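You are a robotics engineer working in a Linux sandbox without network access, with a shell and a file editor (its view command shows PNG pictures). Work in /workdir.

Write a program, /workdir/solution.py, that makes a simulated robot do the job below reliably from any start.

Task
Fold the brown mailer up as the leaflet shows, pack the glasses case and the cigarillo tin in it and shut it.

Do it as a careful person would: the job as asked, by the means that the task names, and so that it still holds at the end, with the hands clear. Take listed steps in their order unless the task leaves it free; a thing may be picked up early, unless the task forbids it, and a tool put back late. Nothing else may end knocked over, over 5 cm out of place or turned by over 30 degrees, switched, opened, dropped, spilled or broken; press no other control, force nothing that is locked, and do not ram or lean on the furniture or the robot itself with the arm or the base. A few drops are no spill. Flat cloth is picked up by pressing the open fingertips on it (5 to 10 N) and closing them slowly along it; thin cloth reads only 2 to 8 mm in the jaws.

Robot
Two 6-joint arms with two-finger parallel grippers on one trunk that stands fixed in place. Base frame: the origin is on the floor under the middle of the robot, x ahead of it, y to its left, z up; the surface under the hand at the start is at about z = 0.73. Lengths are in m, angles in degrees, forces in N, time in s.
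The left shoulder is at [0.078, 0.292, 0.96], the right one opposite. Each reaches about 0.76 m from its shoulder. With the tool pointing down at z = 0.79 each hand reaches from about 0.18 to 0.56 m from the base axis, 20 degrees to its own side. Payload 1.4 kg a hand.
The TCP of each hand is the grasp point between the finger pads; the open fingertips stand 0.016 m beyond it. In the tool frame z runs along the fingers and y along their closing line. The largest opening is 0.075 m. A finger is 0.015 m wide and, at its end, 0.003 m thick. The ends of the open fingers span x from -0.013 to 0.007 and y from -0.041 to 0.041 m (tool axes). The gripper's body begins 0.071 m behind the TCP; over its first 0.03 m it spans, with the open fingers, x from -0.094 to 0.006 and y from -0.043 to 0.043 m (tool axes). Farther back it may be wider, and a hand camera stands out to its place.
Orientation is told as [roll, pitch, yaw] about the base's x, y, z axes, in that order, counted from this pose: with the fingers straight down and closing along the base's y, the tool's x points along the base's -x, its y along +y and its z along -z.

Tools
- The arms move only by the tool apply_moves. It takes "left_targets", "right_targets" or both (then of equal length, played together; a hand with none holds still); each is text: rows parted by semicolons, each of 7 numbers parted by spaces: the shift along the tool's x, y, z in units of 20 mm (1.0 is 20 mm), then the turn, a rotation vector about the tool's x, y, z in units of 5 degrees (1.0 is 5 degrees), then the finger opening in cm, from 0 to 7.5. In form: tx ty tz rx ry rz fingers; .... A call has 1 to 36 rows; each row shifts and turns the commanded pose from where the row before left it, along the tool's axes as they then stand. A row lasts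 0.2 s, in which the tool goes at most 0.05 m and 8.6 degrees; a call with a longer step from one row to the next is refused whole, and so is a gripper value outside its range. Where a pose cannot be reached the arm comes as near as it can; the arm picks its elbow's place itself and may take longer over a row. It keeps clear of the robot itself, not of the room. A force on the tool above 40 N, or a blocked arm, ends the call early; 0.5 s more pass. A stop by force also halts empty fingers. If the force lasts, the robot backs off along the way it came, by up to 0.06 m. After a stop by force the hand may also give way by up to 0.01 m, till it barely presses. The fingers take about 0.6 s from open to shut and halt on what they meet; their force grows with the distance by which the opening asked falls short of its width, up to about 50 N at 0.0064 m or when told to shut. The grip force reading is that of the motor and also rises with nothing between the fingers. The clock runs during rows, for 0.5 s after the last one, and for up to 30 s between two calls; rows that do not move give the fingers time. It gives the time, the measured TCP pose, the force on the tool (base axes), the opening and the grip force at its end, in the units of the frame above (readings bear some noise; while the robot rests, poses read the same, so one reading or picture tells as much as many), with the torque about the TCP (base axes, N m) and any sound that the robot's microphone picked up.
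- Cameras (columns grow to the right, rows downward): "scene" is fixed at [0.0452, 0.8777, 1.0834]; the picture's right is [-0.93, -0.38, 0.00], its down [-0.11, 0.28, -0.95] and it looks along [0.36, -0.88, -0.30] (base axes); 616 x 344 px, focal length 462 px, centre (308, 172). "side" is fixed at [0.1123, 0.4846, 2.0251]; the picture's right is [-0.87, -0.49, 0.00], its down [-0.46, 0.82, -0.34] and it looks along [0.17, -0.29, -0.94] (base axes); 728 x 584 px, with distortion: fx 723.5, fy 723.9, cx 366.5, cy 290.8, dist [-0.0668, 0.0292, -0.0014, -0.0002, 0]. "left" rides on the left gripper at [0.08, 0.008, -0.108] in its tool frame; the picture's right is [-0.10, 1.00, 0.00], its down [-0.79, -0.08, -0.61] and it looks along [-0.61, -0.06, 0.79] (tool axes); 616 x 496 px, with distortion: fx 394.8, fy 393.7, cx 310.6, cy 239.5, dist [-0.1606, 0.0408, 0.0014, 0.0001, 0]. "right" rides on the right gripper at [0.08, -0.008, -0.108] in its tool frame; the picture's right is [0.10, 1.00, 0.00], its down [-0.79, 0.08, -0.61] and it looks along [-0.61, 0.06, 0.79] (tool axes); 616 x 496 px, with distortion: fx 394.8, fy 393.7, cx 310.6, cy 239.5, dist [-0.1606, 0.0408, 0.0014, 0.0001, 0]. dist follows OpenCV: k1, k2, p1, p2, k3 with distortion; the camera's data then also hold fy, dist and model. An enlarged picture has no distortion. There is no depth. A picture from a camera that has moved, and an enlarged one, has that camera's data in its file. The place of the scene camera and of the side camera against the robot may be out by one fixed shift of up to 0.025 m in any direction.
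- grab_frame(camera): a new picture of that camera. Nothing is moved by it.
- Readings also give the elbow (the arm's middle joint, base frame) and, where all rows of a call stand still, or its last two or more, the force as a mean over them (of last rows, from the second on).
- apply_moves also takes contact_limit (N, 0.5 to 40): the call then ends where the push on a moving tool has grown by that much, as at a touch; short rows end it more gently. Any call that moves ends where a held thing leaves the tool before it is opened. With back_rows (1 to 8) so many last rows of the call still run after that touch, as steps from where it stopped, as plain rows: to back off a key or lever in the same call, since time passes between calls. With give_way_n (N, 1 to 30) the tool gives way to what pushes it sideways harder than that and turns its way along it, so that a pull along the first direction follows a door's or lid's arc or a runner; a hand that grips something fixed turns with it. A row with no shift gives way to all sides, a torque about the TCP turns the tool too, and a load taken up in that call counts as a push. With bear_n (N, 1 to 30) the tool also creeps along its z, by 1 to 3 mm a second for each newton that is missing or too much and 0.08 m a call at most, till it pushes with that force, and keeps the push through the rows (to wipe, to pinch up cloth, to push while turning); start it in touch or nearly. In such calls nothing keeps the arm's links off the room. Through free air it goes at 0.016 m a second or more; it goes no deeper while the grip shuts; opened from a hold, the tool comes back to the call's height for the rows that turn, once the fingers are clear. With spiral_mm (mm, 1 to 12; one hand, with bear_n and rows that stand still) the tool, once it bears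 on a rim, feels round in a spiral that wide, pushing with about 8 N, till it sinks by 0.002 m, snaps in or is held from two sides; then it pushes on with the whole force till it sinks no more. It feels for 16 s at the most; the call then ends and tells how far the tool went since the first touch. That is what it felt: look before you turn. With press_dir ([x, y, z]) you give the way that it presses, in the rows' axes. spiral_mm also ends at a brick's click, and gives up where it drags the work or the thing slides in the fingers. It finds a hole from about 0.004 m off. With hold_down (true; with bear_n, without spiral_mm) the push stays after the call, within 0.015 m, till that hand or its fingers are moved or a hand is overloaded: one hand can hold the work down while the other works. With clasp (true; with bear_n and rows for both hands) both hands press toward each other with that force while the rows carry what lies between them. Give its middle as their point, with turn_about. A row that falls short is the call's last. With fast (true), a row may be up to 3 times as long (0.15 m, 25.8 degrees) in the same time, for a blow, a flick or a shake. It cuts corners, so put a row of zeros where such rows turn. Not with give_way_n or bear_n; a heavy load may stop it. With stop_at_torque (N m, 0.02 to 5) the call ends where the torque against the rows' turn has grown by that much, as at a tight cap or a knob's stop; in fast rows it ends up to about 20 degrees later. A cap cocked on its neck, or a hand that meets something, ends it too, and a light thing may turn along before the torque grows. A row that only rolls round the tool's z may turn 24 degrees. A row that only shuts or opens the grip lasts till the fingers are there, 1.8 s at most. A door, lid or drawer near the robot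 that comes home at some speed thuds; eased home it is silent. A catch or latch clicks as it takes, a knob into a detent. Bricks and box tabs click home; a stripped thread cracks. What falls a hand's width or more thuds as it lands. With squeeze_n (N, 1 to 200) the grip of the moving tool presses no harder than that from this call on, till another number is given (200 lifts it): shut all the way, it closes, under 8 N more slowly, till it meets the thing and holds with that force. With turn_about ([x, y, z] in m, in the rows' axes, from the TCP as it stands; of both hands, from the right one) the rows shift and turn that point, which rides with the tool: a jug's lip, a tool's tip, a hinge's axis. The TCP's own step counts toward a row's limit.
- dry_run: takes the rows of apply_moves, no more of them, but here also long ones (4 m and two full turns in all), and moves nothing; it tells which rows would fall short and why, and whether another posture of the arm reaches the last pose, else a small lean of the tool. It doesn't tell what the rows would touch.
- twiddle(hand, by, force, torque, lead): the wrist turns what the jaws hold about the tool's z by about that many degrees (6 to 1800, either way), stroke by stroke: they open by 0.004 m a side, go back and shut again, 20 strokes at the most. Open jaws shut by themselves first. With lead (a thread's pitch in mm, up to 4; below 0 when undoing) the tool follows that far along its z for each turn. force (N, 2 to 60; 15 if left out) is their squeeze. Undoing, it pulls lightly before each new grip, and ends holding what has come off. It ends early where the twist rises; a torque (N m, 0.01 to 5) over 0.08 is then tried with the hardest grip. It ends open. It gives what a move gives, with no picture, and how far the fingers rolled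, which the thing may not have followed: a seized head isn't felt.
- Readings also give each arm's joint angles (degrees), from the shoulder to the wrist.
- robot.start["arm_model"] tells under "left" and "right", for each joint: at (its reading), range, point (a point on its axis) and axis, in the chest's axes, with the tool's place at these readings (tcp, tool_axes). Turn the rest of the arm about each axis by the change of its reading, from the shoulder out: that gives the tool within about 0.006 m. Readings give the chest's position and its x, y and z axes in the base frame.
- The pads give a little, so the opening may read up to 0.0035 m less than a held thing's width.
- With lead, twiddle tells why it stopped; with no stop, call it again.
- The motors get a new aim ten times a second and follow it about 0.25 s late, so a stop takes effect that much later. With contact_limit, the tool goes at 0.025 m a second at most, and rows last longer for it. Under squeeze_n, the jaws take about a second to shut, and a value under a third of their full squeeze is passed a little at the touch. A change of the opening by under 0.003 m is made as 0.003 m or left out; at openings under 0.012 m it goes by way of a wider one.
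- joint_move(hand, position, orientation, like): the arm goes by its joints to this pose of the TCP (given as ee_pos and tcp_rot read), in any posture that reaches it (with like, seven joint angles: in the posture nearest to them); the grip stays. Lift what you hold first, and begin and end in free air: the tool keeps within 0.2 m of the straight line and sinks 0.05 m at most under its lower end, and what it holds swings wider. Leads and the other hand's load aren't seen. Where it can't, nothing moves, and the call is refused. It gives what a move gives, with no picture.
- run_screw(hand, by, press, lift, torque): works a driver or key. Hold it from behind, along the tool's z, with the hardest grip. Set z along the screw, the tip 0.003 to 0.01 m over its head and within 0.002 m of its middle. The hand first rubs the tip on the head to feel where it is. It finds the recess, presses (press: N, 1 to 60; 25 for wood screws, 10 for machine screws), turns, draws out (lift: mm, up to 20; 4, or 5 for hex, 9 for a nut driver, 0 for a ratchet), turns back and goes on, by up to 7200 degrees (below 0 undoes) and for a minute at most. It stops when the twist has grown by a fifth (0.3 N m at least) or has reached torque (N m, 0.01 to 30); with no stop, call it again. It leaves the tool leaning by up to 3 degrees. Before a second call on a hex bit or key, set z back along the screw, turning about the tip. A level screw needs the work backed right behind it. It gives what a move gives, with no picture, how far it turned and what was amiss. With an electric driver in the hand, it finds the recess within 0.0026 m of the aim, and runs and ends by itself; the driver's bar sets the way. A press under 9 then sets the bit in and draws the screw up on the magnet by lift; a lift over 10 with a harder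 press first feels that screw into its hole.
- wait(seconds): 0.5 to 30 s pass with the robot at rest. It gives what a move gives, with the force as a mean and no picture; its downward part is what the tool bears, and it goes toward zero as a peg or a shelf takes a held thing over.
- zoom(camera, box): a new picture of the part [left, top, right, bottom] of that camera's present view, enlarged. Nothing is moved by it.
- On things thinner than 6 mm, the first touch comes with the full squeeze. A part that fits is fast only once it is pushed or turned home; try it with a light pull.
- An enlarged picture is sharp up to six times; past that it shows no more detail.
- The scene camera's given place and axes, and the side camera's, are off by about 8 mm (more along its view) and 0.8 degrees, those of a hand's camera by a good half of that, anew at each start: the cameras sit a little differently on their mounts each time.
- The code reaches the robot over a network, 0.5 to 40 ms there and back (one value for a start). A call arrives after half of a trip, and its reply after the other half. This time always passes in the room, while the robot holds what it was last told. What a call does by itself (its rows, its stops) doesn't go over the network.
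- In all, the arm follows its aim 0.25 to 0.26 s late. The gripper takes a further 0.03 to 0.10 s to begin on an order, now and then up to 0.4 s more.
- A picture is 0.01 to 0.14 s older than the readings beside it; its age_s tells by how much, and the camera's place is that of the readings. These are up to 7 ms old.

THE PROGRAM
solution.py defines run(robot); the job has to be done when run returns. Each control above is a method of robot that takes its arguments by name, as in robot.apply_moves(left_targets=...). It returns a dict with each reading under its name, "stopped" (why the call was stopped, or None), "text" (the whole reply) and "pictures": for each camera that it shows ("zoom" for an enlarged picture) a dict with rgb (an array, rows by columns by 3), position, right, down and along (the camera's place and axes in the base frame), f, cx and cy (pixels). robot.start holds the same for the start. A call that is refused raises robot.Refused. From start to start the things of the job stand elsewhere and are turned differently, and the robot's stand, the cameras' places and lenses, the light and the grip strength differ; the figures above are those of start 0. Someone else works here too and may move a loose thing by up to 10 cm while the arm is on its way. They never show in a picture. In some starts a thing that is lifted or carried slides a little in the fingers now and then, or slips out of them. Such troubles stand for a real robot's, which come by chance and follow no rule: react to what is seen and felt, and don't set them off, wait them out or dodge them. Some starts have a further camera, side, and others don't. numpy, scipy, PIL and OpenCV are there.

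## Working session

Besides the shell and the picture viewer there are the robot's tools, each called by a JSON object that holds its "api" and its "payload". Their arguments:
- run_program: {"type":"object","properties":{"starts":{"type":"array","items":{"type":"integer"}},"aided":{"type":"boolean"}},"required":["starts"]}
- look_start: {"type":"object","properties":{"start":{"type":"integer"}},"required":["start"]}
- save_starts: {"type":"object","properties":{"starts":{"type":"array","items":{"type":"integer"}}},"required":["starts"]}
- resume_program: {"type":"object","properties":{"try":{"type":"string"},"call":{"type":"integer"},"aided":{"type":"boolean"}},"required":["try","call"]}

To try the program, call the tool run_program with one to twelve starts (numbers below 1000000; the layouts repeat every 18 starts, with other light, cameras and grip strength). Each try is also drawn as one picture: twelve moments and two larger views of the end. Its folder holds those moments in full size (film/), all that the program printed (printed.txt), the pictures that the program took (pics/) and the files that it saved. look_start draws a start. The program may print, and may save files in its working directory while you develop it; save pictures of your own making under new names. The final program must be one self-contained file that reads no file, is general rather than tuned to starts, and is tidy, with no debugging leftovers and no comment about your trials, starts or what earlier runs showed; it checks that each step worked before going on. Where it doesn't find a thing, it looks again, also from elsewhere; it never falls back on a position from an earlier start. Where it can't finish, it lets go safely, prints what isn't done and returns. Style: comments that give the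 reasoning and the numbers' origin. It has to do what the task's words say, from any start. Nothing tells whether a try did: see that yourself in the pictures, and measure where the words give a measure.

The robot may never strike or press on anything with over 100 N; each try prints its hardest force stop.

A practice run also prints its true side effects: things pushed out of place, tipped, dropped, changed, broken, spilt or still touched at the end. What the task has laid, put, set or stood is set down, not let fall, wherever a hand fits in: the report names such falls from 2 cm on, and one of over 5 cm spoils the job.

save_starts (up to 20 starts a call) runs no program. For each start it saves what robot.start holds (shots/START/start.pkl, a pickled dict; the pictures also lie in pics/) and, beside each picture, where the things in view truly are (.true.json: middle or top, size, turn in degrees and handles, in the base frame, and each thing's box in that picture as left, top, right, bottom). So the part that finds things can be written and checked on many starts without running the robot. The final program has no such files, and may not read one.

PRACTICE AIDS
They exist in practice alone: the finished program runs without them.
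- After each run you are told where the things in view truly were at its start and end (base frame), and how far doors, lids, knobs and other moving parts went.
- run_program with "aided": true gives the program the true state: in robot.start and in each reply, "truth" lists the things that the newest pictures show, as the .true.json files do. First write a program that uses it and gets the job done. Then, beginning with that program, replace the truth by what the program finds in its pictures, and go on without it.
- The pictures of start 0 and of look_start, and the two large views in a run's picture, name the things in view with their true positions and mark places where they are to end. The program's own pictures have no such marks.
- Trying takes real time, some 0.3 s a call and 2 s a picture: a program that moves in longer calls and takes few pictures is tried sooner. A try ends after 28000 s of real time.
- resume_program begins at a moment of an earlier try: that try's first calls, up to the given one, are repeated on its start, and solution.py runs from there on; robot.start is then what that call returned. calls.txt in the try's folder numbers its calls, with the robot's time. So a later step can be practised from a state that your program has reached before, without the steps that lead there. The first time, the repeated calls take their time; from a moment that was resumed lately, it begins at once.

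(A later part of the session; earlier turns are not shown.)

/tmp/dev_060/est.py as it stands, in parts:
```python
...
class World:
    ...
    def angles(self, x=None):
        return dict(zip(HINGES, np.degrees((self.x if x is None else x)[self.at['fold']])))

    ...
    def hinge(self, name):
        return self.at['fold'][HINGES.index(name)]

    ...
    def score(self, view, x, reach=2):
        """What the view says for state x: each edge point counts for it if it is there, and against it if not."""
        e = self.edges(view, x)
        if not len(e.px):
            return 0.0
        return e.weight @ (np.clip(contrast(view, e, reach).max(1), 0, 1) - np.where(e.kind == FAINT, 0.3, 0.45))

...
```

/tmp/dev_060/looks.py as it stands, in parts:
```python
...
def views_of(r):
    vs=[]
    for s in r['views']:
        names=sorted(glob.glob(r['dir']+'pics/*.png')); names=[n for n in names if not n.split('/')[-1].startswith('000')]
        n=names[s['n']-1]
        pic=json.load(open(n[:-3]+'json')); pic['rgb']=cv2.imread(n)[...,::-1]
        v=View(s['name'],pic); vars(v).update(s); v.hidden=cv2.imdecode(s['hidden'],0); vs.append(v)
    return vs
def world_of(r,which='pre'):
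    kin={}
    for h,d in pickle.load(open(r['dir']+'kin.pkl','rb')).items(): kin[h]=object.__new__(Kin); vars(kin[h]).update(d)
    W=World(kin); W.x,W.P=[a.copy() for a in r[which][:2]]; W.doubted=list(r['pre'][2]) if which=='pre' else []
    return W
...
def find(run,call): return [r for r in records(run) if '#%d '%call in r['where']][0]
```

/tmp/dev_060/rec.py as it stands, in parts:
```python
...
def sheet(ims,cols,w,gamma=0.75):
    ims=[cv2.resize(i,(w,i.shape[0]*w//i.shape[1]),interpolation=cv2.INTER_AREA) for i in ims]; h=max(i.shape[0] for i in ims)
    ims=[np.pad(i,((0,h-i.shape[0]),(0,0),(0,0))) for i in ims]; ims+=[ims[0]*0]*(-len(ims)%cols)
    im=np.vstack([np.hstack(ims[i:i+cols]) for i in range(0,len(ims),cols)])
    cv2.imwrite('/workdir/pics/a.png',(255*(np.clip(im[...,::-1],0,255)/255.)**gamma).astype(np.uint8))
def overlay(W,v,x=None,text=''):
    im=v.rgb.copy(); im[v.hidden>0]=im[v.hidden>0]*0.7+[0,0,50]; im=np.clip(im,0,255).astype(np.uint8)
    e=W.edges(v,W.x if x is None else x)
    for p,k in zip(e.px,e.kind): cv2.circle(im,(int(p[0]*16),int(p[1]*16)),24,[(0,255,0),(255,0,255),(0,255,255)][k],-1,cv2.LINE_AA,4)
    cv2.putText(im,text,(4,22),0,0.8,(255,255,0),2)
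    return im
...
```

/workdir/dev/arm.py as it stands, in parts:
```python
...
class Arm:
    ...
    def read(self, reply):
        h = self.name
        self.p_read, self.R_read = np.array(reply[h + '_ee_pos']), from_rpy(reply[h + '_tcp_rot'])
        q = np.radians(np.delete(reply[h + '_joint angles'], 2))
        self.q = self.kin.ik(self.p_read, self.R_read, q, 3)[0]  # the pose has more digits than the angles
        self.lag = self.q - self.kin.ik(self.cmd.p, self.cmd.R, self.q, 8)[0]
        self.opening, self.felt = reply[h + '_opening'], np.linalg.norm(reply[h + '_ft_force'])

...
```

```bash
cd /workdir; cat dev/pic.py dev/off.py dev/looks.py; cat dev/dbg.py; cat /tmp/l1.py
```

```text
# pic.py RUN:CALL ... -> pics/a.png (the picture taken at or before that call)
import glob,cv2,numpy as np,re,sys
def pic(run,call):
    import os
    L=[l for l in open('/workdir/runs/%s/calls.txt'%run).read().split('\n') if re.match(r'\d+ ',l) and int(l.split()[0])<=call]
    n=sum(1 for l in L if re.search('grab_frame|zoom',l))
    names=[x for x in sorted(glob.glob('/workdir/runs/%s/pics/*.png'%run), key=lambda x: int(os.path.basename(x).split('_')[0])) if not x.split('/')[-1].startswith('000')]
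    return names[n-1]
if __name__=='__main__':
    ims=[]
    for a in sys.argv[1:]:
        r,c=a.split(':'); n=pic(r,int(c)); print(n[-30:]); ims.append(cv2.resize(cv2.imread(n),(400,322)))
    ims+=[ims[0]*0]*(-len(ims)%3 if len(ims)>3 else 0)
    cv2.imwrite('/workdir/pics/a.png',np.vstack([np.hstack(ims[i:i+3]) for i in range(0,len(ims),3)]))
# offline: load a real checkpoint for planning experiments
import sys, os, glob
os.chdir('/tmp')
for f in 'base body vis est arm job steps dbg'.split(): exec(compile(open('/workdir/dev/%s.py' % f).read(), f, 'exec'))
class Stop(Exception): pass
class Fake:
    start = {}; Refused = Stop
def ck(run, k):
    return load(Fake(), glob.glob('/workdir/runs/%s/s%d.pkl' % (run, k))[0])
def parts(j, h, ways, other=None):
    arm = j.arm[h]; kin = arm.kin; q = None
    for w in ways:
        q, err = arm.ik(w, q); o = arm.order(q, w.force); b, bo = arm.balls(q, w.grip), balls(kin, o, w.grip)
        d = np.linalg.norm(np.maximum(np.maximum(TRUNK[0][0] - bo[:, :3], bo[:, :3] - TRUNK[1][0]), 0), axis=-1) - bo[:, 3]
        print('  ', h, j.to_box(w.p).round(), 'err %.3f' % err, np.degrees(q).round(), 'beam %.0f/%.0f (ball %d)' % (off_trunk(b, 0) * 1000, d.min() * 1000, d.argmin()),
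              '' if other is None else 'other %.0f/%.0f' % (apart(b, other.true) * 1000, apart(bo, other.ordered) * 1000))
# offline replay of recorded looks
exec(open('/workdir/dev/rec.py').read())
import json
def records(run):
    d=glob.glob('/workdir/runs/%s/'%run)[0]; f=open(d+'looks.pkl','rb'); out=[]
    while True:
        try: r=pickle.load(f)
        except EOFError: break
        r['dir']=d; out.append(r)
    return out
def views_of(r):
    vs=[]
    for s in r['views']:
        names=sorted(glob.glob(r['dir']+'pics/*.png')); names=[n for n in names if not n.split('/')[-1].startswith('000')]
        n=names[s['n']-1]
        pic=json.load(open(n[:-3]+'json')); pic['rgb']=cv2.imread(n)[...,::-1]
        v=View(s['name'],pic); vars(v).update(s); v.hidden=cv2.imdecode(s['hidden'],0); vs.append(v)
    return vs
def world_of(r,which='pre'):
    kin={}
    for h,d in pickle.load(open(r['dir']+'kin.pkl','rb')).items(): kin[h]=object.__new__(Kin); vars(kin[h]).update(d)
    W=World(kin); W.x,W.P=[a.copy() for a in r[which][:2]]; W.doubted=list(r['pre'][2]) if which=='pre' else []
    return W
def true_x(W,r):
    x=W.x.copy(); x[W.at['box']]=r['box']
    for n,a in r['folds'].items():
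        if n in HINGES: x[W.hinge(n)]=np.radians(a)
    return x
def find(run,call): return [r for r in records(run) if '#%d '%call in r['where']][0]


import pickle, sys, time, traceback
np.set_printoptions(precision=1, suppress=True, linewidth=200)
SHORT = {'front wall': 'front', 'back wall': 'back', 'lid': 'lid'}
for _s, _n in LETTER.items():
    SHORT.update({_s + ' front ear': 'fear' + _n, _s + ' back ear': 'bear' + _n, _s + ' outer wall': 'outer' + _n, _s + ' wall top': 'top' + _n, _s + ' inner wall': 'inner' + _n, _s + ' lid wing': 'wing' + _n})
def truth(r):
    return {t['name'].replace('brown mailer', '').strip() or 'box': t for t in r.get('truth') or []}
def tangles(T):
    return {SHORT.get(n, 'flap' if 'flap' in n else n): t['now'] for n, t in T.items() if 'now' in t}
class Counted:
    npic = 0
    def __init__(self, robot, n=0): self._r, self.n, self.start, self.Refused, self.last, self.pics, self.T = robot, n, robot.start, robot.Refused, robot.start, {}, truth(robot.start)
    def __getattr__(self, k):
        def f(**kw):
            r = getattr(self._r, k)(**kw); self.n += 1
            if 'time_s' in r: self.last = r
            self.npic += len(r.get('pictures') or ())
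            self.T = {**self.T, **truth(r)}
            if r.get('stopped'): log('   STOP', r['stopped'][:150])
            if 'click' in r.get('text', '') or 'thud' in r.get('text', ''): log('   SOUND', re.findall(r'click|thud', r['text']))
            return r
        return f
def log(*a, show=False):
    s = ' '.join(map(str, a)); open('log.txt', 'a').write(s + '\n')
    if show: print(s)
FIX = True
SPLIT = {}
class Job(Job):
    def __init__(self, robot):
        super().__init__(Counted(robot)); self.shown = {}; self.k = 0
    def changes(self):
        T = self.robot.T; new = {n: a for n, a in tangles(T).items() if abs(a - self.shown.get(n, 0)) > 0.9}; self.shown.update(new); b = T.get('box')
        s = ' '.join('%s=%.0f' % x for x in new.items())
        for n in ['box'] + list(GOODS):
            if n in T:
                t = '%s %.0f %.0f%s %.0f t%.0f' % (n[-4:], *np.array(T[n]['centre'][:2]) * 1000, '' if n == 'box' else ' %.0f' % (T[n]['centre'][2] * 1000), T[n].get('yaw', 0) + 90, T[n].get('tilt', 0))
                if self.shown.get('_' + n) != t: s += ' ' + t; self.shown['_' + n] = t
        return s
    def where(self):
        f = sys._getframe(2)
        while f.f_code.co_name in ('work', 'push_over') and f.f_back: f = f.f_back
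        return '%5.1f #%d %s:%d' % (self.robot.last['time_s'], self.robot.n, f.f_code.co_name, f.f_lineno)
    def move(self, ways, *a, **k):
        f = sys._getframe(1)
        while f.f_code.co_name in ('work', 'push_over'): f = f.f_back
        n, c = max(map(len, ways.values())), SPLIT.get(f.f_code.co_name)
        if c and n > 8:
            for i in range(0, n, c): self.move({h: w[i:i + c] or w[-1:] for h, w in ways.items()}, *a, **{**k, 'rest': k.get('rest', 0) * (i + c >= n)})
            return
        try: super().move(ways, *a, **k)
        finally:
            out = []
            for h in ways:
                arm = self.arm[h]; p, R = arm.true(); Rb = self.world.frame()[0]
                out.append('%s %s e%s g%.0f F%s' % (h[0], self.to_box(p + R @ TIP).round().astype(int), ((p + R @ TIP - arm.aim.p - arm.aim.R @ TIP) @ Rb * 1000).round().astype(int), arm.opening * 1000, (np.array(self.robot.last[h + '_ft_force']) @ Rb).round().astype(int)))
            log(self.where(), '|', self.changes(), '|', re.sub(r'\[ +', '[', re.sub(' +', ' ', ' '.join(out))))
    def masked(self, view):
        view.n = self.robot.npic
        return super().masked(view)
    def errors(self):
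        T = self.robot.T; W = self.world
        if 'box' not in T: return None, {}
        box = np.r_[T['box']['centre'][:2], np.radians(T['box']['yaw'] + 90)]; A = W.angles()
        return box, {n: A[n] - a for n, a in tangles(T).items() if n in A}
    def record(self, kind, pre, views, args, where):
        W = self.world; box, E = self.errors()
        slim = [{k: cv2.imencode('.png', a)[1] if k == 'hidden' else a for k, a in vars(v).items() if k not in ('rgb', 'warm', 'light')} for v in views]
        pickle.dump(dict(kind=kind, where=where, pre=pre, post=(W.x.copy(), W.P.copy()), views=slim, args=args, box=box, folds=tangles(self.robot.T)), open('looks.pkl', 'ab'))
        if box is None: return log(where, kind, 'm%.2f' % W.match(views), W.pose * [1000, 1000, 57.3], ' '.join('%s=%.0f' % x for x in W.angles().items() if abs(x[1]) > 2))
        d = (W.pose - box) * [1000, 1000, 57.3]; bad = {}
        for n in 'LR':
            if 'top' + n in E and 'inner' + n in E: E['top' + n] += E.pop('inner' + n)
        E = {n: e for n, e in E.items() if W.loose[HINGES.index(n)]}; bad = [n for n, e in E.items() if abs(e) > 9]
        log(where, kind.upper(), 'm%.2f' % W.match(views), 'box', d, ' '.join('%s%+.0f' % x for x in E.items() if abs(x[1]) > 2.5), 'FIXED' * bool(FIX and bad))
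        if FIX:
            for n in bad:
                for m in [n] + ['inner' + n[-1]] * (n[:3] == 'top'): W.reset(W.hinge(m), np.radians(tangles(self.robot.T)[m]), 0.03)
    def close_up(self):
        v = super().close_up(); self.seen.append(v); return v
    seen = []
    def view(self, name):
        v = super().view(name); self.seen.append(v); return v
    def look(self, slid=1.5, sd=8, others=(), **folds):
        W = self.world; pre = W.x.copy(), W.P.copy(), list(W.doubted); self.seen = []; t = time.process_time()
        try: return super().look(slid, sd, others, **folds)
        finally: self.record('look', pre, self.seen, (slid, sd, folds, others), self.where() + ' %.1fs' % (time.process_time() - t)); self.seen = []
    def calibrate(self):
        W = self.world; pre = W.x.copy(), W.P.copy(), list(W.doubted); self.seen = []
        pickle.dump({h: vars(k) for h, k in W.kin.items()}, open('kin.pkl', 'wb'))
        try: super().calibrate()
        finally: self.record('calib', pre, self.seen, (), self.where()); self.seen = []
        log('arms', *[np.degrees(W.x[W.at[h]][:6]) for h in HANDS], *[W.x[W.at[h + ' cam'][:3]] * 1000 for h in HANDS], {n: p * [1000, 1000, 57.3] for n, p in self.goods.items()})
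    def hold(self, h, w):
        log('   hold', h, self.to_box(w.p + w.R @ TIP).round(), Rotation.from_matrix(self.world.frame()[0].T @ w.R @ R0.T).as_euler('xyz', degrees=True).round()); super().hold(h, w)
    def pair(self, *a, **k):
        o = super().pair(*a, **k); log('   option', o); return o
    def drag(self):
        log('   place', self.place * [1000, 1000, 57.3]); super().drag()
    def best(self, *a, **k):
        o = super().best(*a, **k); log('   best', o); return o
    def recover(self, trouble, *a):
        log('%5.1f #%d TROUBLE' % (self.robot.last['time_s'], self.robot.n), str(trouble)[:90], show=True); super().recover(trouble, *a)
    def attempt(self, what, *a):
        log('--', self.k, what, '#%d' % self.robot.n)
        try: super().attempt(what, *a)
        except Halt: raise
        except Exception:
            log(traceback.format_exc()); print('ERROR'); raise Halt('error')
        self.k += 1; r, self.robot, self.seen = self.robot, None, []
        pickle.dump(dict(n=r.n, T=r.T, world={k: v for k, v in vars(self.world).items() if k != 'kin'}, kin={h: vars(k) for h, k in self.world.kin.items()}, scene=vars(self.scene),
                         arm={h: {k: tuple(v) if k in ('aim', 'cmd') else v for k, v in vars(a).items() if k not in ('world', 'kin')} for h, a in self.arm.items()},
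                         extra={k: v for k, v in vars(self).items() if k not in ('robot', 'world', 'arm', 'scene', 'taken_from', 'anchor')}), open('s%d.pkl' % self.k, 'wb'))
        self.robot = r
def load(robot, path):
    d = pickle.load(open(path, 'rb'))
    def make(cls, v): o = object.__new__(cls); vars(o).update(v); return o
    j = make(Job, d['extra']); j.robot = Counted(robot, d['n']); j.taken_from = j.anchor = None; vars(j).setdefault('slips', 0); j.robot.T = d['T']; j.scene = make(View, d['scene'])
    j.world = make(World, d['world']); j.world.kin = {h: make(Kin, d['kin'][h]) for h in HANDS}; j.arm = {}; vars(j.world).setdefault('loose', np.ones(16, bool))
    for h in HANDS:
        a = j.arm[h] = make(Arm, d['arm'][h]); a.aim, a.cmd, a.world, a.kin = Way(*a.aim), Way(*a.cmd), j.world, j.world.kin[h]; vars(a).setdefault('load', None)
    pickle.dump(d['kin'], open('kin.pkl', 'wb'))
    return j
RESUME, LAST = None, 99
def run(robot):
    job = load(robot, RESUME) if RESUME else Job(robot)
    todo = job.steps()[job.k:LAST]
    try:
        while todo:
            job.attempt(*todo[0]); todo.pop(0)
    except Halt as why:
        log('Not done: %s (%s).' % (todo[0][0], why), show=True)
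    try:
        job.hands_off()
        for h in HANDS: job.park(h)
    except (Halt, robot.Refused) as why:
        log('The hands could not be parked (%s).' % why, show=True)
    log('END %.0f s' % job.robot.last['time_s'], show=True)
exec(open('/workdir/dev/looks.py').read())
run='059_start45'
r=find(run,143); V_=views_of(r); W=world_of(r)
print(r['args'], r['pre'][2], {k: round(v) for k,v in r['folds'].items()})
W.x=r['post'][0].copy(); print({k: round(v) for k,v in W.angles().items()})
for fr in (67, 92):
  for ear in (-12, 20, 50, 85):
    x=W.x.copy(); x[W.hinge('front')]=np.radians(fr); x[W.hinge('fearL')]=np.radians(ear)
    print(fr, ear, [round(W.score(v,x,3),1) for v in V_])
cv2.imwrite('/workdir/pics/a.png', np.hstack([cv2.resize(v.rgb[..., ::-1], (400,322)) for v in V_]))
```

```bash
cd /workdir; grep -h "shut:19[34][14] .*LOOK\|hold:1278" runs/06[12]_*/log.txt | cut -c1-150 | grep -B1 "shut:" | grep -v "^--" | tail -80; for r in runs/06[12]_*; do echo $r $(awk '/^-- 16 /,/^END/' $r/log.txt | grep "hold:1278\|hold:12[67][0-9] |" | tail -1 | sed 's/.*| r/r/'); done
```

```text
692.2 #457 hold:1278 |  | r [-26 -94 75] e[-1 2 4] g0 F[-1 0 16]
717.4 #469 shut:1934 7.1s LOOK m0.96 box [1.3 9.8 0.1] wingL+31 flap+31 wingR-18 
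734.1 #475 shut:1941 5.6s LOOK m0.96 box [ 2.   8.1 -0. ] wingL+31 flap-7 wingR-44 
749.3 #481 shut:1941 5.5s LOOK m0.97 box [ 2.2  7.8 -0.1] wingL+31 flap-7 wingR-43 
764.5 #487 shut:1941 5.4s LOOK m0.97 box [ 2.1  7.8 -0. ] wingL+31 flap-7 wingR-43 
779.6 #493 shut:1941 5.5s LOOK m0.97 box [ 2.2  7.7 -0.1] wingL+31 flap-7 wingR-43 
663.3 #435 hold:1278 |  | r [-25 -96 70] e[0 -1 -1] g0 F[-1 -2 16]
687.8 #446 shut:1934 5.2s LOOK m0.89 box [-1.3 -1.1  0.3] lid-10 wingR-4 
702.7 #452 shut:1941 5.1s LOOK m0.93 box [-1.2 -1.1  0.3] lid-10 wingR-4 
717.6 #458 shut:1941 5.1s LOOK m0.93 box [-1.1 -1.2  0.2] lid-10 wingR-4 
732.5 #464 shut:1941 5.3s LOOK m0.93 box [-1.2 -1.2  0.2] lid-10 wingR-4 
747.7 #470 shut:1941 5.2s LOOK m0.93 box [-1.2 -1.1  0.2] lid-10 wingR-4 
738.1 #494 hold:1278 | outerR=90 | r [-25 -94 71] e[0 1 0] g0 F[-3 -3 16]
763.4 #506 shut:1934 5.5s LOOK m0.97 box [0.  3.2 0.6] flap-4 
778.4 #512 shut:1941 5.4s LOOK m0.98 box [-0.1  3.1  0.6] lid-3 flap-4 
694.6 #463 hold:1278 |  | r [-23 -97 69] e[2 -2 -2] g0 F[-1 -1 14]
720.4 #475 shut:1934 5.7s LOOK m0.98 box [-1.7  1.1  0.1] flap-4 
735.2 #481 shut:1941 5.4s LOOK m0.99 box [-1.8  0.3 -0.1] flap-3 
650.2 #432 hold:1278 |  | r [-52 -134 4] e[-27 -38 -67] g0 F[-1 -1 1]
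675.3 #444 shut:1934 5.2s LOOK m0.93 box [ 0.  -1.5  0.3] lid-8 
690.1 #450 shut:1941 5.1s LOOK m0.97 box [-0.1 -1.1  0.3] lid-8 
705.0 #456 shut:1941 5.2s LOOK m0.97 box [-0.1 -0.9  0.3] lid-8 
719.8 #462 shut:1941 5.3s LOOK m0.97 box [-0.1 -0.9  0.3] lid-7 
734.8 #468 shut:1941 5.3s LOOK m0.97 box [-0.1 -1.   0.3] lid-7 
681.2 #449 hold:1278 |  | r [-27 -98 69] e[-2 -2 -2] g0 F[-2 -1 14]
706.5 #461 shut:1934 5.4s LOOK m0.95 box [-1.1 -1.  -0.2] wingL+3 flap-5 
721.0 #467 shut:1941 5.1s LOOK m0.97 box [-1.5 -0.7 -0.1] wingL+3 flap-5 
681.2 #446 hold:1278 |  | r [-22 -95 73] e[3 1 2] g0 F[-1 -3 16]
706.5 #458 shut:1934 5.5s LOOK m0.97 box [-0.5  3.5  0.1] wingR-3 flap-4 
721.5 #464 shut:1941 5.9s LOOK m0.98 box [-0.4  3.5  0.1] wingR-3 flap-3 
853.8 #574 hold:1278 |  | r [-47 -130 7] e[-22 -35 -64] g0 F[-1 0 1]
879.4 #586 shut:1934 5.1s LOOK m0.93 box [ 1.7 -0.4  0.6] wingL+28 flap-5 
893.9 #592 shut:1941 5.1s LOOK m0.95 box [ 1.4 -0.3  0.6] lid+8 wingL+28 
669.5 #443 hold:1278 | lid=-1 box 374 187 3 t0  tin 383 186 763 3 t0 | r [-52 -139 3] e[-27 -43 -68] g0 F[0 0 1]
694.8 #455 shut:1934 5.4s LOOK m0.92 box [-0.5 -0.5  0.4] lid-7 wingR+6 
709.9 #461 shut:1941 5.3s LOOK m0.96 box [-0.7 -0.9  0.3] lid+8 flap-9 wingR+6 
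675.6 #449 hold:1278 |  | r [-51 -135 6] e[-26 -39 -65] g0 F[0 -1 1]
700.9 #461 shut:1934 5.3s LOOK m0.92 box [ 0.4  0.1 -0.2] lid+15 flap-10 wingR-3 
715.8 #467 shut:1941 5.1s LOOK m0.96 box [-0.1 -0.  -0.3] flap-5 wingR-3 
runs/061_start39 r [-25 -95 72] e[0 1 1] g0 F[-2 -1 16]
runs/061_start41
runs/061_start42 r [-24 -96 70] e[1 0 -1] g0 F[0 -1 15]
runs/061_start43 r [-26 -98 71] e[-1 -2 0] g0 F[-1 -1 15]
runs/061_start44 r [-28 -95 71] e[-3 1 0] g0 F[0 -2 18]
runs/061_start45 r [-24 -95 74] e[1 0 3] g0 F[-1 -1 18]
runs/061_start46 r [-22 -97 72] e[3 -2 1] g0 F[-2 -2 16]
runs/061_start47 r [-24 -93 72] e[1 2 1] g0 F[-1 -3 16]
runs/061_start49 r [-24 -94 71] e[1 1 0] g0 F[0 -1 16]
runs/061_start51 r [-25 -94 71] e[0 1 0] g0 F[-1 -1 14]
runs/061_start52
runs/061_start53 r [-22 -96 72] e[3 -1 1] g0 F[-3 -2 17]
runs/062_start41 r [-26 -94 75] e[-1 2 4] g0 F[-1 0 16]
runs/062_start52
runs/062_start54 r [-25 -96 70] e[0 -1 -1] g0 F[-1 -2 16]
runs/062_start55 r [-25 -94 71] e[0 1 0] g0 F[-3 -3 16]
runs/062_start56 r [-23 -97 69] e[2 -2 -2] g0 F[-1 -1 14]
runs/062_start58 r [-52 -134 4] e[-27 -38 -67] g0 F[-1 -1 1]
runs/062_start60
runs/062_start62 r [-27 -98 69] e[-2 -2 -2] g0 F[-2 -1 14]
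runs/062_start63 r [-22 -95 73] e[3 1 2] g0 F[-1 -3 16]
runs/062_start65 r [-47 -130 7] e[-22 -35 -64] g0 F[-1 0 1]
runs/062_start66 r [-52 -139 3] e[-27 -43 -68] g0 F[0 0 1]
runs/062_start68 r [-51 -135 6] e[-26 -39 -65] g0 F[0 -1 1]
```

```bash
cd /workdir; for r in 061_start39 061_start42 061_start43 061_start49 062_start55 062_start56 062_start58 062_start65 062_start66 062_start68; do echo $r; awk '/^-- 16 /,/^END/' runs/$r/log.txt | grep " hold" | head -4 | cut -c1-150; done; awk '$1>=426 && $1<=433' runs/062_start58/calls.txt | cut -c1-300
```

```text
061_start39
   hold right [-25. -96.  71.] [50.  0.  0.]
729.9 #480 hold:1270 0.4s LOOK m0.91 box [-0.2  0.9  0.4] flap+7 
731.4 #481 hold:1276 |  | r [-28 -99 71] e[-3 -4 -5] g0 F[0 0 1]
736.1 #486 hold:1278 |  | r [-25 -95 72] e[0 1 1] g0 F[-2 -1 16]
061_start42
   hold right [-25. -96.  71.] [50.  0.  0.]
716.1 #484 hold:1270 0.5s LOOK m0.94 box [ 0.7 -0.1  0.3] wingL+11 wingR-3 
717.5 #485 hold:1276 |  | r [-28 -99 72] e[-3 -3 -4] g1 F[0 0 0]
722.0 #490 hold:1278 |  | r [-24 -96 70] e[1 0 -1] g0 F[0 -1 15]
061_start43
   hold right [-25. -96.  71.] [50.  0.  0.]
716.3 #471 hold:1270 0.4s LOOK m0.94 box [-0.1  0.1 -0.3] wingR-7 
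717.8 #472 hold:1276 |  | r [-31 -97 72] e[-6 -2 -4] g0 F[1 -1 1]
722.8 #477 hold:1278 |  | r [-26 -98 71] e[-1 -2 0] g0 F[-1 -1 15]
061_start49
   hold right [-25. -96.  71.] [50.  0.  0.]
709.1 #466 hold:1270 0.4s LOOK m0.91 box [-0.4 -0.2  0.5] wingR-3 
710.5 #467 hold:1276 |  | r [-33 -97 70] e[-8 -2 -6] g0 F[1 -1 1]
715.1 #472 hold:1278 |  box 373 168 0 t0 case 368 172 743 181 t0  tin 365 172 763 181 t0 | r [-24 -94 71] e[1 1 0] g0 F[0 -1 16]
062_start55
   hold right [-25. -96.  71.] [50.  0.  0.]
732.6 #489 hold:1270 0.4s LOOK m0.96 box [-0.6  2.4  0.3] lid-3 wingR-3 
734.0 #490 hold:1276 |  | r [-30 -98 73] e[-5 -2 -3] g0 F[0 0 2]
738.1 #494 hold:1278 | outerR=90 | r [-25 -94 71] e[0 1 0] g0 F[-3 -3 16]
062_start56
   hold right [-25. -96.  71.] [50.  0.  0.]
689.4 #458 hold:1270 0.4s LOOK m0.93 box [-1.5 -0.9  0.5] wingR-3 
690.8 #459 hold:1276 |  | r [-26 -97 70] e[-1 -2 -6] g0 F[1 -1 0]
694.6 #463 hold:1278 |  | r [-23 -97 69] e[2 -2 -2] g0 F[-1 -1 14]
062_start58
   hold right [-25. -96.  71.] [50.  0.  0.]
644.2 #426 hold:1270 0.4s LOOK m0.95 box [-0.2 -1.1 -0.2] wingR-3 
645.5 #427 hold:1276 |  | r [-29 -100 71] e[-4 -5 -5] g0 F[0 0 2]
650.2 #432 hold:1278 |  | r [-52 -134 4] e[-27 -38 -67] g0 F[-1 -1 1]
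062_start65
   hold right [-25. -96.  71.] [50.  0.  0.]
847.8 #568 hold:1270 0.4s LOOK m0.95 box [1.8 1.9 0.2] wingL+27 
849.2 #569 hold:1276 |  | r [-31 -99 68] e[-6 -4 -8] g0 F[0 -1 2]
853.8 #574 hold:1278 |  | r [-47 -130 7] e[-22 -35 -64] g0 F[-1 0 1]
062_start66
   hold right [-25. -96.  71.] [50.  0.  0.]
664.1 #438 hold:1270 0.4s LOOK m0.94 box [-1.5 -0.  -0.5] wingR+6 
665.4 #439 hold:1276 |  | r [-31 -98 69] e[-6 -3 -7] g0 F[0 0 1]
669.5 #443 hold:1278 | lid=-1 box 374 187 3 t0  tin 383 186 763 3 t0 | r [-52 -139 3] e[-27 -43 -68] g0 F[0 0 1]
062_start68
   hold right [-25. -95.  71.] [50.  0.  0.]
669.5 #443 hold:1270 0.5s LOOK m0.95 box [-0.  -0.2 -0.5] wingR-3 
671.0 #444 hold:1276 |  | r [-33 -98 69] e[-8 -3 -7] g0 F[0 -1 1]
675.6 #449 hold:1278 |  | r [-51 -135 6] e[-26 -39 -65] g0 F[0 -1 1]
426 644.2 s zoom
427 645.5 s apply_moves
428 646.2 s apply_moves
429 646.9 s apply_moves
430 647.8 s apply_moves
431 648.5 s apply_moves
432 650.2 s apply_moves
433 659.0 s apply_moves
```

```bash
cd /workdir; python3 dev/pic.py 062_start58:424 062_start58:425 062_start58:426 062_start58:442 062_start58:443 062_start58:444; cat dev/body.py
```

```text
/062_start58/pics/466_left.png
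062_start58/pics/467_right.png
/062_start58/pics/468_zoom.png
/062_start58/pics/484_left.png
062_start58/pics/485_right.png
/062_start58/pics/486_zoom.png


# ---------------------------------------------------------------- the robot's body and its softness

TIP = np.array([0, 0, 0.016])           # between the fingertips (tool axes)
HEEL = np.array([0.006, 0, -0.071])     # the edge of the gripper's body on the camera's side
APEX = np.array([0.006, 0.039, 0.0135])  # the corner of an open fingertip that the hand's camera sees

# Balls (x, y, z, radius) that fill one finger and the gripper with its camera, and the boxes of the trunk's
# beam and its two shoulders; sized from the task's figures and from pictures of the robot.
FINGER = np.array([(0, 1.5, 12, 5), (-1, 3, -2, 7), (-14, 3, -2, 7), (-2, 5, -18, 8), (-16, 5, -18, 8), (-30, 4, -18, 7),
                   (-4, 8, -36, 11), (-24, 8, -36, 10), (-46, 5, -36, 9)]
                  + [(x, 12, -58, 14) for x in (-6, -25, -44, -63, -83)]) / 1000
PALM = np.array([(x, y, -77, 14) for x in (-8, -44, -80) for y in (-32, 0, 32)]
                + [(-44, 0, z, 31) for z in (-100, -125, -150, -175)]
                + [(-86, 0, -97, 18), (88, 0, -118, 26)] + [(x, 0, -116, 9) for x in (0, 18, 36, 54)]) / 1000
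TRUNK = np.array([[(-0.2, -0.48, 0.78), (0, 0.24, 0.89), (0, -0.36, 0.89)], [(0.147, 0.48, 0.892), (0.12, 0.36, 1), (0.12, -0.24, 1)]])
# How near to the trunk the robot lets these balls and the wrist's four be commanded, as dry runs tell, plus 8 mm for friction.
SHY = np.r_[[0.021] * 2 * len(FINGER), [0.014] * (len(PALM) - 5), [0.009] * 9] + 0.008

STIFF = np.array([80, 80, 80, 10, 10, 10])  # N m per radian that a joint lags, from force readings against lag
# The share of a joint's lag by which its link gives way unread, within the friction band and beyond it.
GIVE, FLEX = np.array([0.3, 0.1, 0.08, 0.17, 0.2, 0.2]), 0.05


def balls(kin, q, grip):
    """The hand (opened by grip cm), the wrist and the arm as balls in the base frame."""
    p, R, pts, axs = kin.fk(q)
    finger = FINGER + [0, grip / 200, 0, 0]
    hand = np.vstack([finger, finger * [1, -1, 1, 1], PALM])
    arch = np.cross(unit(pts[3] - pts[2]), axs[2]) * 0.03
    motor = axs[4] * np.sign(axs[4] @ (pts[4] - pts[3]))
    limb = [(*(pts[4] + motor * 0.012), 0.035), (*(pts[4] + motor * 0.034), 0.036),
            (*((pts[3] + pts[4]) / 2 + motor * 0.035), 0.032), (*pts[3], 0.046), (*pts[2], 0.045)]
    limb += [(*(pts[3] + (pts[2] - pts[3] + arch) * t), 0.033) for t in (0.17, 0.33, 0.5, 0.67, 0.83)]
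    limb += [(*(pts[2] + (pts[1] - pts[2]) * t), 0.036) for t in (0.2, 0.4)]
    return np.vstack([np.column_stack([hand[:, :3] @ R.T + p, hand[:, 3]]), limb])


def apart(a, b):
    return (cdist(a[:, :3], b[:, :3]) - a[:, 3:] - b[:, 3]).min()


def off_box(centres, radii, low, high):
    return (np.linalg.norm(np.maximum(np.maximum(low - centres, centres - high), 0), axis=-1) - radii).min()


def off_trunk(b, margin):
    hand = b[:len(SHY)]
    return off_box(hand[:, None, :3], (hand[:, 3] + margin)[:, None], *TRUNK)


def gravity_torque(kin, q):
    """Rough masses will do: this only scales the sag and the shoulder's friction."""
    p, R, pts, axs = kin.fk(q)
    tau = np.zeros(6)
    for kg, at, n in ((1.0, p + R @ [-0.044, 0, -0.13], 6), (0.6, pts[3], 3),
                      (0.6, (pts[2] + pts[3]) / 2, 3), (1.0, (pts[1] + pts[2]) / 2, 2)):
        d = at - pts[:n]
        tau[:n] += 9.8 * kg * (d[:, 0] * axs[:n, 1] - d[:, 1] * axs[:n, 0])
    return tau


def dead_band(kin, q):
    """How far short of its command friction leaves each joint, as the readings show it."""
    return np.radians([0.4, 0.15 + 0.13 * abs(gravity_torque(kin, q)[1]), 0.75, 0.7, 0.65, 0.6])


def bend(kin, q, lag):
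    band = 1.3 * dead_band(kin, q)
    return FLEX * lag + (GIVE - FLEX) * np.clip(lag, -band, band)
```

View /workdir/pics/a.png

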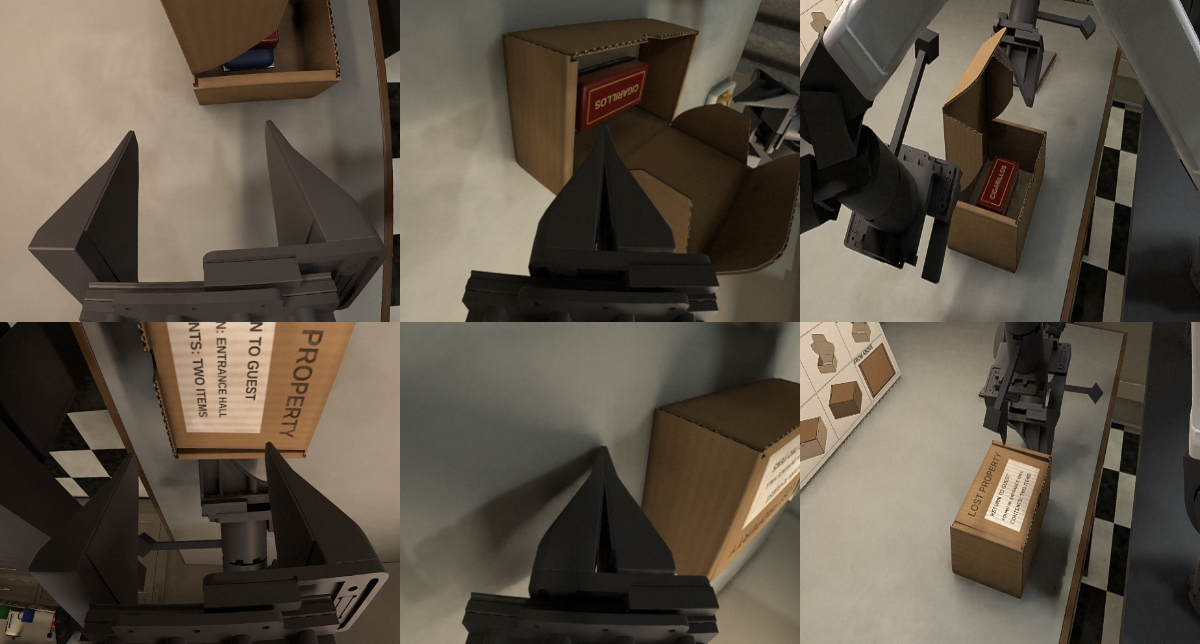

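```bash
cd /workdir; cat dev/rec.py | head -30; cat dev/vis.py | sed -n 1,110p
```

```text
import pickle,glob,sys,time
for f in 'base body vis est arm'.split(): exec(compile(open('/workdir/dev/%s.py' % f).read(), f, 'exec'))
np.set_printoptions(precision=1, suppress=True, linewidth=220)
def sheet(ims,cols,w,gamma=0.75):
    ims=[cv2.resize(i,(w,i.shape[0]*w//i.shape[1]),interpolation=cv2.INTER_AREA) for i in ims]; h=max(i.shape[0] for i in ims)
    ims=[np.pad(i,((0,h-i.shape[0]),(0,0),(0,0))) for i in ims]; ims+=[ims[0]*0]*(-len(ims)%cols)
    im=np.vstack([np.hstack(ims[i:i+cols]) for i in range(0,len(ims),cols)])
    cv2.imwrite('/workdir/pics/a.png',(255*(np.clip(im[...,::-1],0,255)/255.)**gamma).astype(np.uint8))
def overlay(W,v,x=None,text=''):
    im=v.rgb.copy(); im[v.hidden>0]=im[v.hidden>0]*0.7+[0,0,50]; im=np.clip(im,0,255).astype(np.uint8)
    e=W.edges(v,W.x if x is None else x)
    for p,k in zip(e.px,e.kind): cv2.circle(im,(int(p[0]*16),int(p[1]*16)),24,[(0,255,0),(255,0,255),(0,255,255)][k],-1,cv2.LINE_AA,4)
    cv2.putText(im,text,(4,22),0,0.8,(255,255,0),2)
    return im
import copy
def pnp(W,v):
    """camera pose relative to the box from this picture alone -> fingertip place (mm, box frame) and tool rotation in box frame"""
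    Rc,eye,_=W.camera(v,W.x); u=copy.copy(v); u.name='scene'; u.R,u.p=Rc,eye
    x=W.x.copy(); x[W.at['scene']]=0; P=np.eye(len(x))*1e-12; P[W.at['scene'],W.at['scene']]=0.03**2
    x,P=W.fit([u],x,x,P,(6,4,3,3)); R2,e2,_=W.camera(u,x); Rb,c=W.frame()
    Rt=R2@(rotmat(W.x[W.at[v.name+' cam'][3:]])@v.R).T
    return (e2+R2@v.R.T@(APEX*[1,0,1]-v.p-W.x[W.at[v.name+' cam'][:3]])-c)@Rb*1000, Rb.T@Rt
def tip(W,v,x):
    x=x.copy(); p,R=W.kin[v.name].fk(v.q+v.bend+W.basis(v.name,v.q)@x)[:2]; Rb,c=W.frame(x)
    return (p+x[W.at[v.name+' base']]+R@(APEX*[1,0,1])-c)@Rb*1000, Rb.T@R


# ---------------------------------------------------------------- the mailer

HALF = 0.0015  # half the card's thickness
Panel = namedtuple('Panel', 'parent at axis outline')


def blank():
    """The flat blank's panels, measured on pictures of it (mm): parent, a point on the crease, its axis, the outline."""
    def whole(half):
        return half + [(u, -v) for u, v in half[::-1]]

    parts = {'base': (None, (0, 0), (0, 0), whole([(-59, 98), (59, 98)])),
             'front': ('base', (-59, 0), (0, 1), whole([(-116, 0.1), (-118.5, 7), (-127, 11), (-127, 95), (-59, 95)])),
             'back': ('base', (59, 0), (0, -1), whole([(127, 95), (59, 95)])),
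             'lid': ('back', (127, 0), (0, -1), whole([(241.5, 87.5), (127, 87.5)])),
             'flap': ('lid', (241.5, 0), (0, -1),
                      whole([(302.5, 60), (300.5, 69.5), (296, 76), (289, 80.5), (281, 82), (241.5, 82)]))}
    ear = [(62.3, 95), (62.3, 145.3), (66, 149.3), (108.7, 149.3), (122.7, 124.5), (124.5, 95)]
    wing = [(129.8, 87.5), (131.2, 97), (135, 106), (141, 115), (151.4, 126), (164.8, 136.7), (178, 145.3),
            (213.5, 145.3), (234.6, 87.5)]
    outer = [(59, 98.2), (60.5, 104), (60.5, 166.3), (-60.5, 166.3), (-60.5, 104), (-59, 98.2)]
    for n, s in (('L', 1), ('R', -1)):
        for name, parent, v, pts in (('fear', 'front', 95, [(-u, v) for u, v in ear]), ('bear', 'back', 95, ear),
                                     ('outer', 'base', 98.2, outer),
                                     ('top', 'outer' + n, 166.3, [(56.2, 166.3), (56, 173), (-56, 173), (-56.2, 166.3)]),
                                     ('inner', 'top' + n, 173, [(56, 173), (53, 238.3), (-53, 238.3), (-56, 173)]),
                                     ('wing', 'lid', 87.5, wing)):
            parts[name + n] = (parent, (0, s * v), (s, 0), [(a, s * b) for a, b in pts])
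    panels = {}
    for name, (parent, at, axis, pts) in parts.items():
        pts = np.array(pts) / 1000
        anticlockwise = cv2.contourArea(pts.astype(np.float32), oriented=True) > 0
        panels[name] = Panel(parent, np.r_[at, 0] / 1000, np.r_[axis, 0.0], pts if anticlockwise else pts[::-1])
    return panels


PANELS = blank()  # 'fear' and 'bear' are the front and back ears
NAMES = list(PANELS)
HINGES = NAMES[1:]


def hangs_on(name, hinge):
    return name is not None and (name == hinge or hangs_on(PANELS[name].parent, hinge))


def hull_sides(outline):
    """The panel's convex hull as 12 half planes (a, b, c), inside where a u + b v <= c."""
    hull = cv2.convexHull(outline.astype(np.float32))[:, 0]
    normals = np.array([unit([d[1], -d[0]]) for d in np.roll(hull, -1, 0) - hull])
    return np.resize(np.column_stack([normals, np.sum(normals * hull, 1)]), (12, 3))


def edge_points():
    """Points every 4 mm round all panels and the four slots: place, direction, panel, and whether the card is cut there."""
    slots = [np.array(list(product(sorted([su * 0.0185, su * 0.0435]), sorted([sv * 0.089, sv * 0.094]))))[[0, 1, 3, 2]]
             for su, sv in product((1, -1), (1, -1))]
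    rows = []
    for i, loop in list(enumerate(p.outline for p in PANELS.values())) + [(0, s) for s in slots]:
        for a, b in zip(loop, np.roll(loop, -1, 0)):
            n, t = int(np.linalg.norm(b - a) / 0.004), unit(b - a)
            for p in a + np.outer(np.arange(n) + 0.5, b - a) / max(n, 1):
                beyond = np.r_[p + 0.0008 * np.array([t[1], -t[0]]), -1]
                rows.append((*p, 0, *t, 0, i, np.all(np.delete((SIDES @ beyond).max(1), i) > 0)))
    rows = np.array(rows)
    return rows[:, :3], rows[:, 3:6], rows[:, 6].astype(int), rows[:, 7] > 0


CARRIES = np.array([[hangs_on(n, h) for n in NAMES] for h in HINGES])
BOUNDS = [np.array([[*f(p.outline, 0), z] for p in PANELS.values()]) for f, z in ((np.min, -HALF), (np.max, HALF))]
SIDES = np.array([hull_sides(p.outline) for p in PANELS.values()])
EDGE_AT, EDGE_ALONG, EDGE_PANEL, EDGE_CUT = edge_points()


def fold(angles):
    """Rotation and shift that take each panel from the flat blank to its place in the box frame (m)."""
    Rs, ts = {None: np.eye(3)}, {None: UP * HALF}
    for name, p in PANELS.items():
        H = rotmat(p.axis * np.radians(angles.get(name, 0)))
        Rs[name], ts[name] = Rs[p.parent] @ H, ts[p.parent] + Rs[p.parent] @ (p.at - H @ p.at)
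    return np.array([Rs[n] for n in NAMES]), np.array([ts[n] for n in NAMES])


def crossings(Rs, ts, eye, points):
    """For each point and panel, how far (m) beyond the point the ray from the eye meets that panel; inf if it does not."""
    a = np.einsum('kji,kj->ki', Rs, eye - ts)[:, None]
    d = (points - eye) @ Rs
    t = -a[..., 2] / (d[..., 2] + 1e-12)
    hit = a[..., :2] + t[..., None] * d[..., :2]
    inside = (t > 0) & (hit @ SIDES[:, :, :2].transpose(0, 2, 1) <= SIDES[:, None, :, 2]).all(2)
    return np.where(inside, (t - 1) * np.linalg.norm(points - eye, axis=1), np.inf).T


# ---------------------------------------------------------------- pictures

def sample(image, px, border=cv2.BORDER_REPLICATE):
    px = px.astype(np.float32)
    return cv2.remap(image, px[..., 0], px[..., 1], cv2.INTER_LINEAR, borderMode=border)


class View:
    """A picture with its lens. R and p are the camera's axes and place: in the tool frame for a hand's camera."""

    def __init__(self, name, pic):
        self.name = name
        u, _, vt = np.linalg.svd(np.array([pic['right'], pic['down'], pic['along']], float).T)
        self.R, self.p = u @ vt, np.array(pic['position'], float)
        self.f = np.array([pic['f'], pic.get('fy', pic['f'])], float)
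        self.c = np.array([pic['cx'], pic['cy']]) - 0.5
```

```bash
cd /workdir; cat > /tmp/l2.py <<'E'
exec(open('/workdir/dev/looks.py').read())
ims=[]
for run,call in (('062_start58',444),('062_start54',446)):
    r=find(run,call); V_=views_of(r); W=world_of(r,'post')
    print(run,{k: round(v) for k,v in W.angles().items() if k in ('lid','flap','wingL','wingR','back','front')}, {k:round(v) for k,v in r['folds'].items()})
    for lid in (70,76,82,86,89,91.5,95,100):
        x=W.x.copy(); x[W.hinge('lid')]=np.radians(lid)
        print(lid,[round(W.score(v,x,3),1) for v in V_])
    x=W.x.copy(); x[W.hinge('lid')]=np.radians(91.5); x[W.hinge('flap')]=np.radians(88)
    if run=='062_start58': ims+=[overlay(W,v) for v in V_]+[overlay(W,v,x) for v in V_]
sheet(ims,3,560)
E
python3 /tmp/l2.py
```

```text
062_start58 {'front': 88, 'back': 89, 'lid': 83, 'flap': 88, 'wingL': 98, 'wingR': 95} {'front': 89, 'fearR': 90, 'outerR': 90, 'topR': 89, 'fearL': 90, 'innerR': 90, 'back': 91, 'outerL': 90, 'bearR': 90, 'topL': 85, 'bearL': 90, 'innerL': 94, 'wingR': 97, 'wingL': 98, 'lid': 92, 'flap': 88}
70 [np.float64(7.3), np.float64(40.0), np.float64(88.4)]
76 [np.float64(36.7), np.float64(46.5), np.float64(87.5)]
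82 [np.float64(54.5), np.float64(92.3), np.float64(99.3)]
86 [np.float64(68.4), np.float64(94.7), np.float64(100.8)]
89 [np.float64(54.7), np.float64(95.6), np.float64(101.2)]
91.5 [np.float64(53.7), np.float64(96.9), np.float64(91.2)]
95 [np.float64(54.8), np.float64(95.1), np.float64(92.0)]
100 [np.float64(55.2), np.float64(94.4), np.float64(92.3)]
062_start54 {'front': 89, 'back': 89, 'lid': 82, 'flap': 89, 'wingL': 98, 'wingR': 96} {'back': 91, 'outerR': 90, 'innerR': 90, 'bearR': 90, 'topR': 89, 'front': 89, 'fearR': 90, 'lid': 92, 'wingR': 100, 'bearL': 90, 'outerL': 90, 'topL': 89, 'innerL': 91, 'fearL': 90, 'wingL': 98, 'flap': 88}
70 [np.float64(1.9), np.float64(43.7), np.float64(75.5)]
76 [np.float64(25.4), np.float64(47.1), np.float64(85.6)]
82 [np.float64(40.1), np.float64(109.7), np.float64(98.2)]
86 [np.float64(62.0), np.float64(100.5), np.float64(96.2)]
89 [np.float64(63.9), np.float64(99.9), np.float64(96.9)]
91.5 [np.float64(57.4), np.float64(100.4), np.float64(96.4)]
95 [np.float64(59.5), np.float64(99.2), np.float64(95.1)]
100 [np.float64(60.2), np.float64(98.3), np.float64(94.8)]
```

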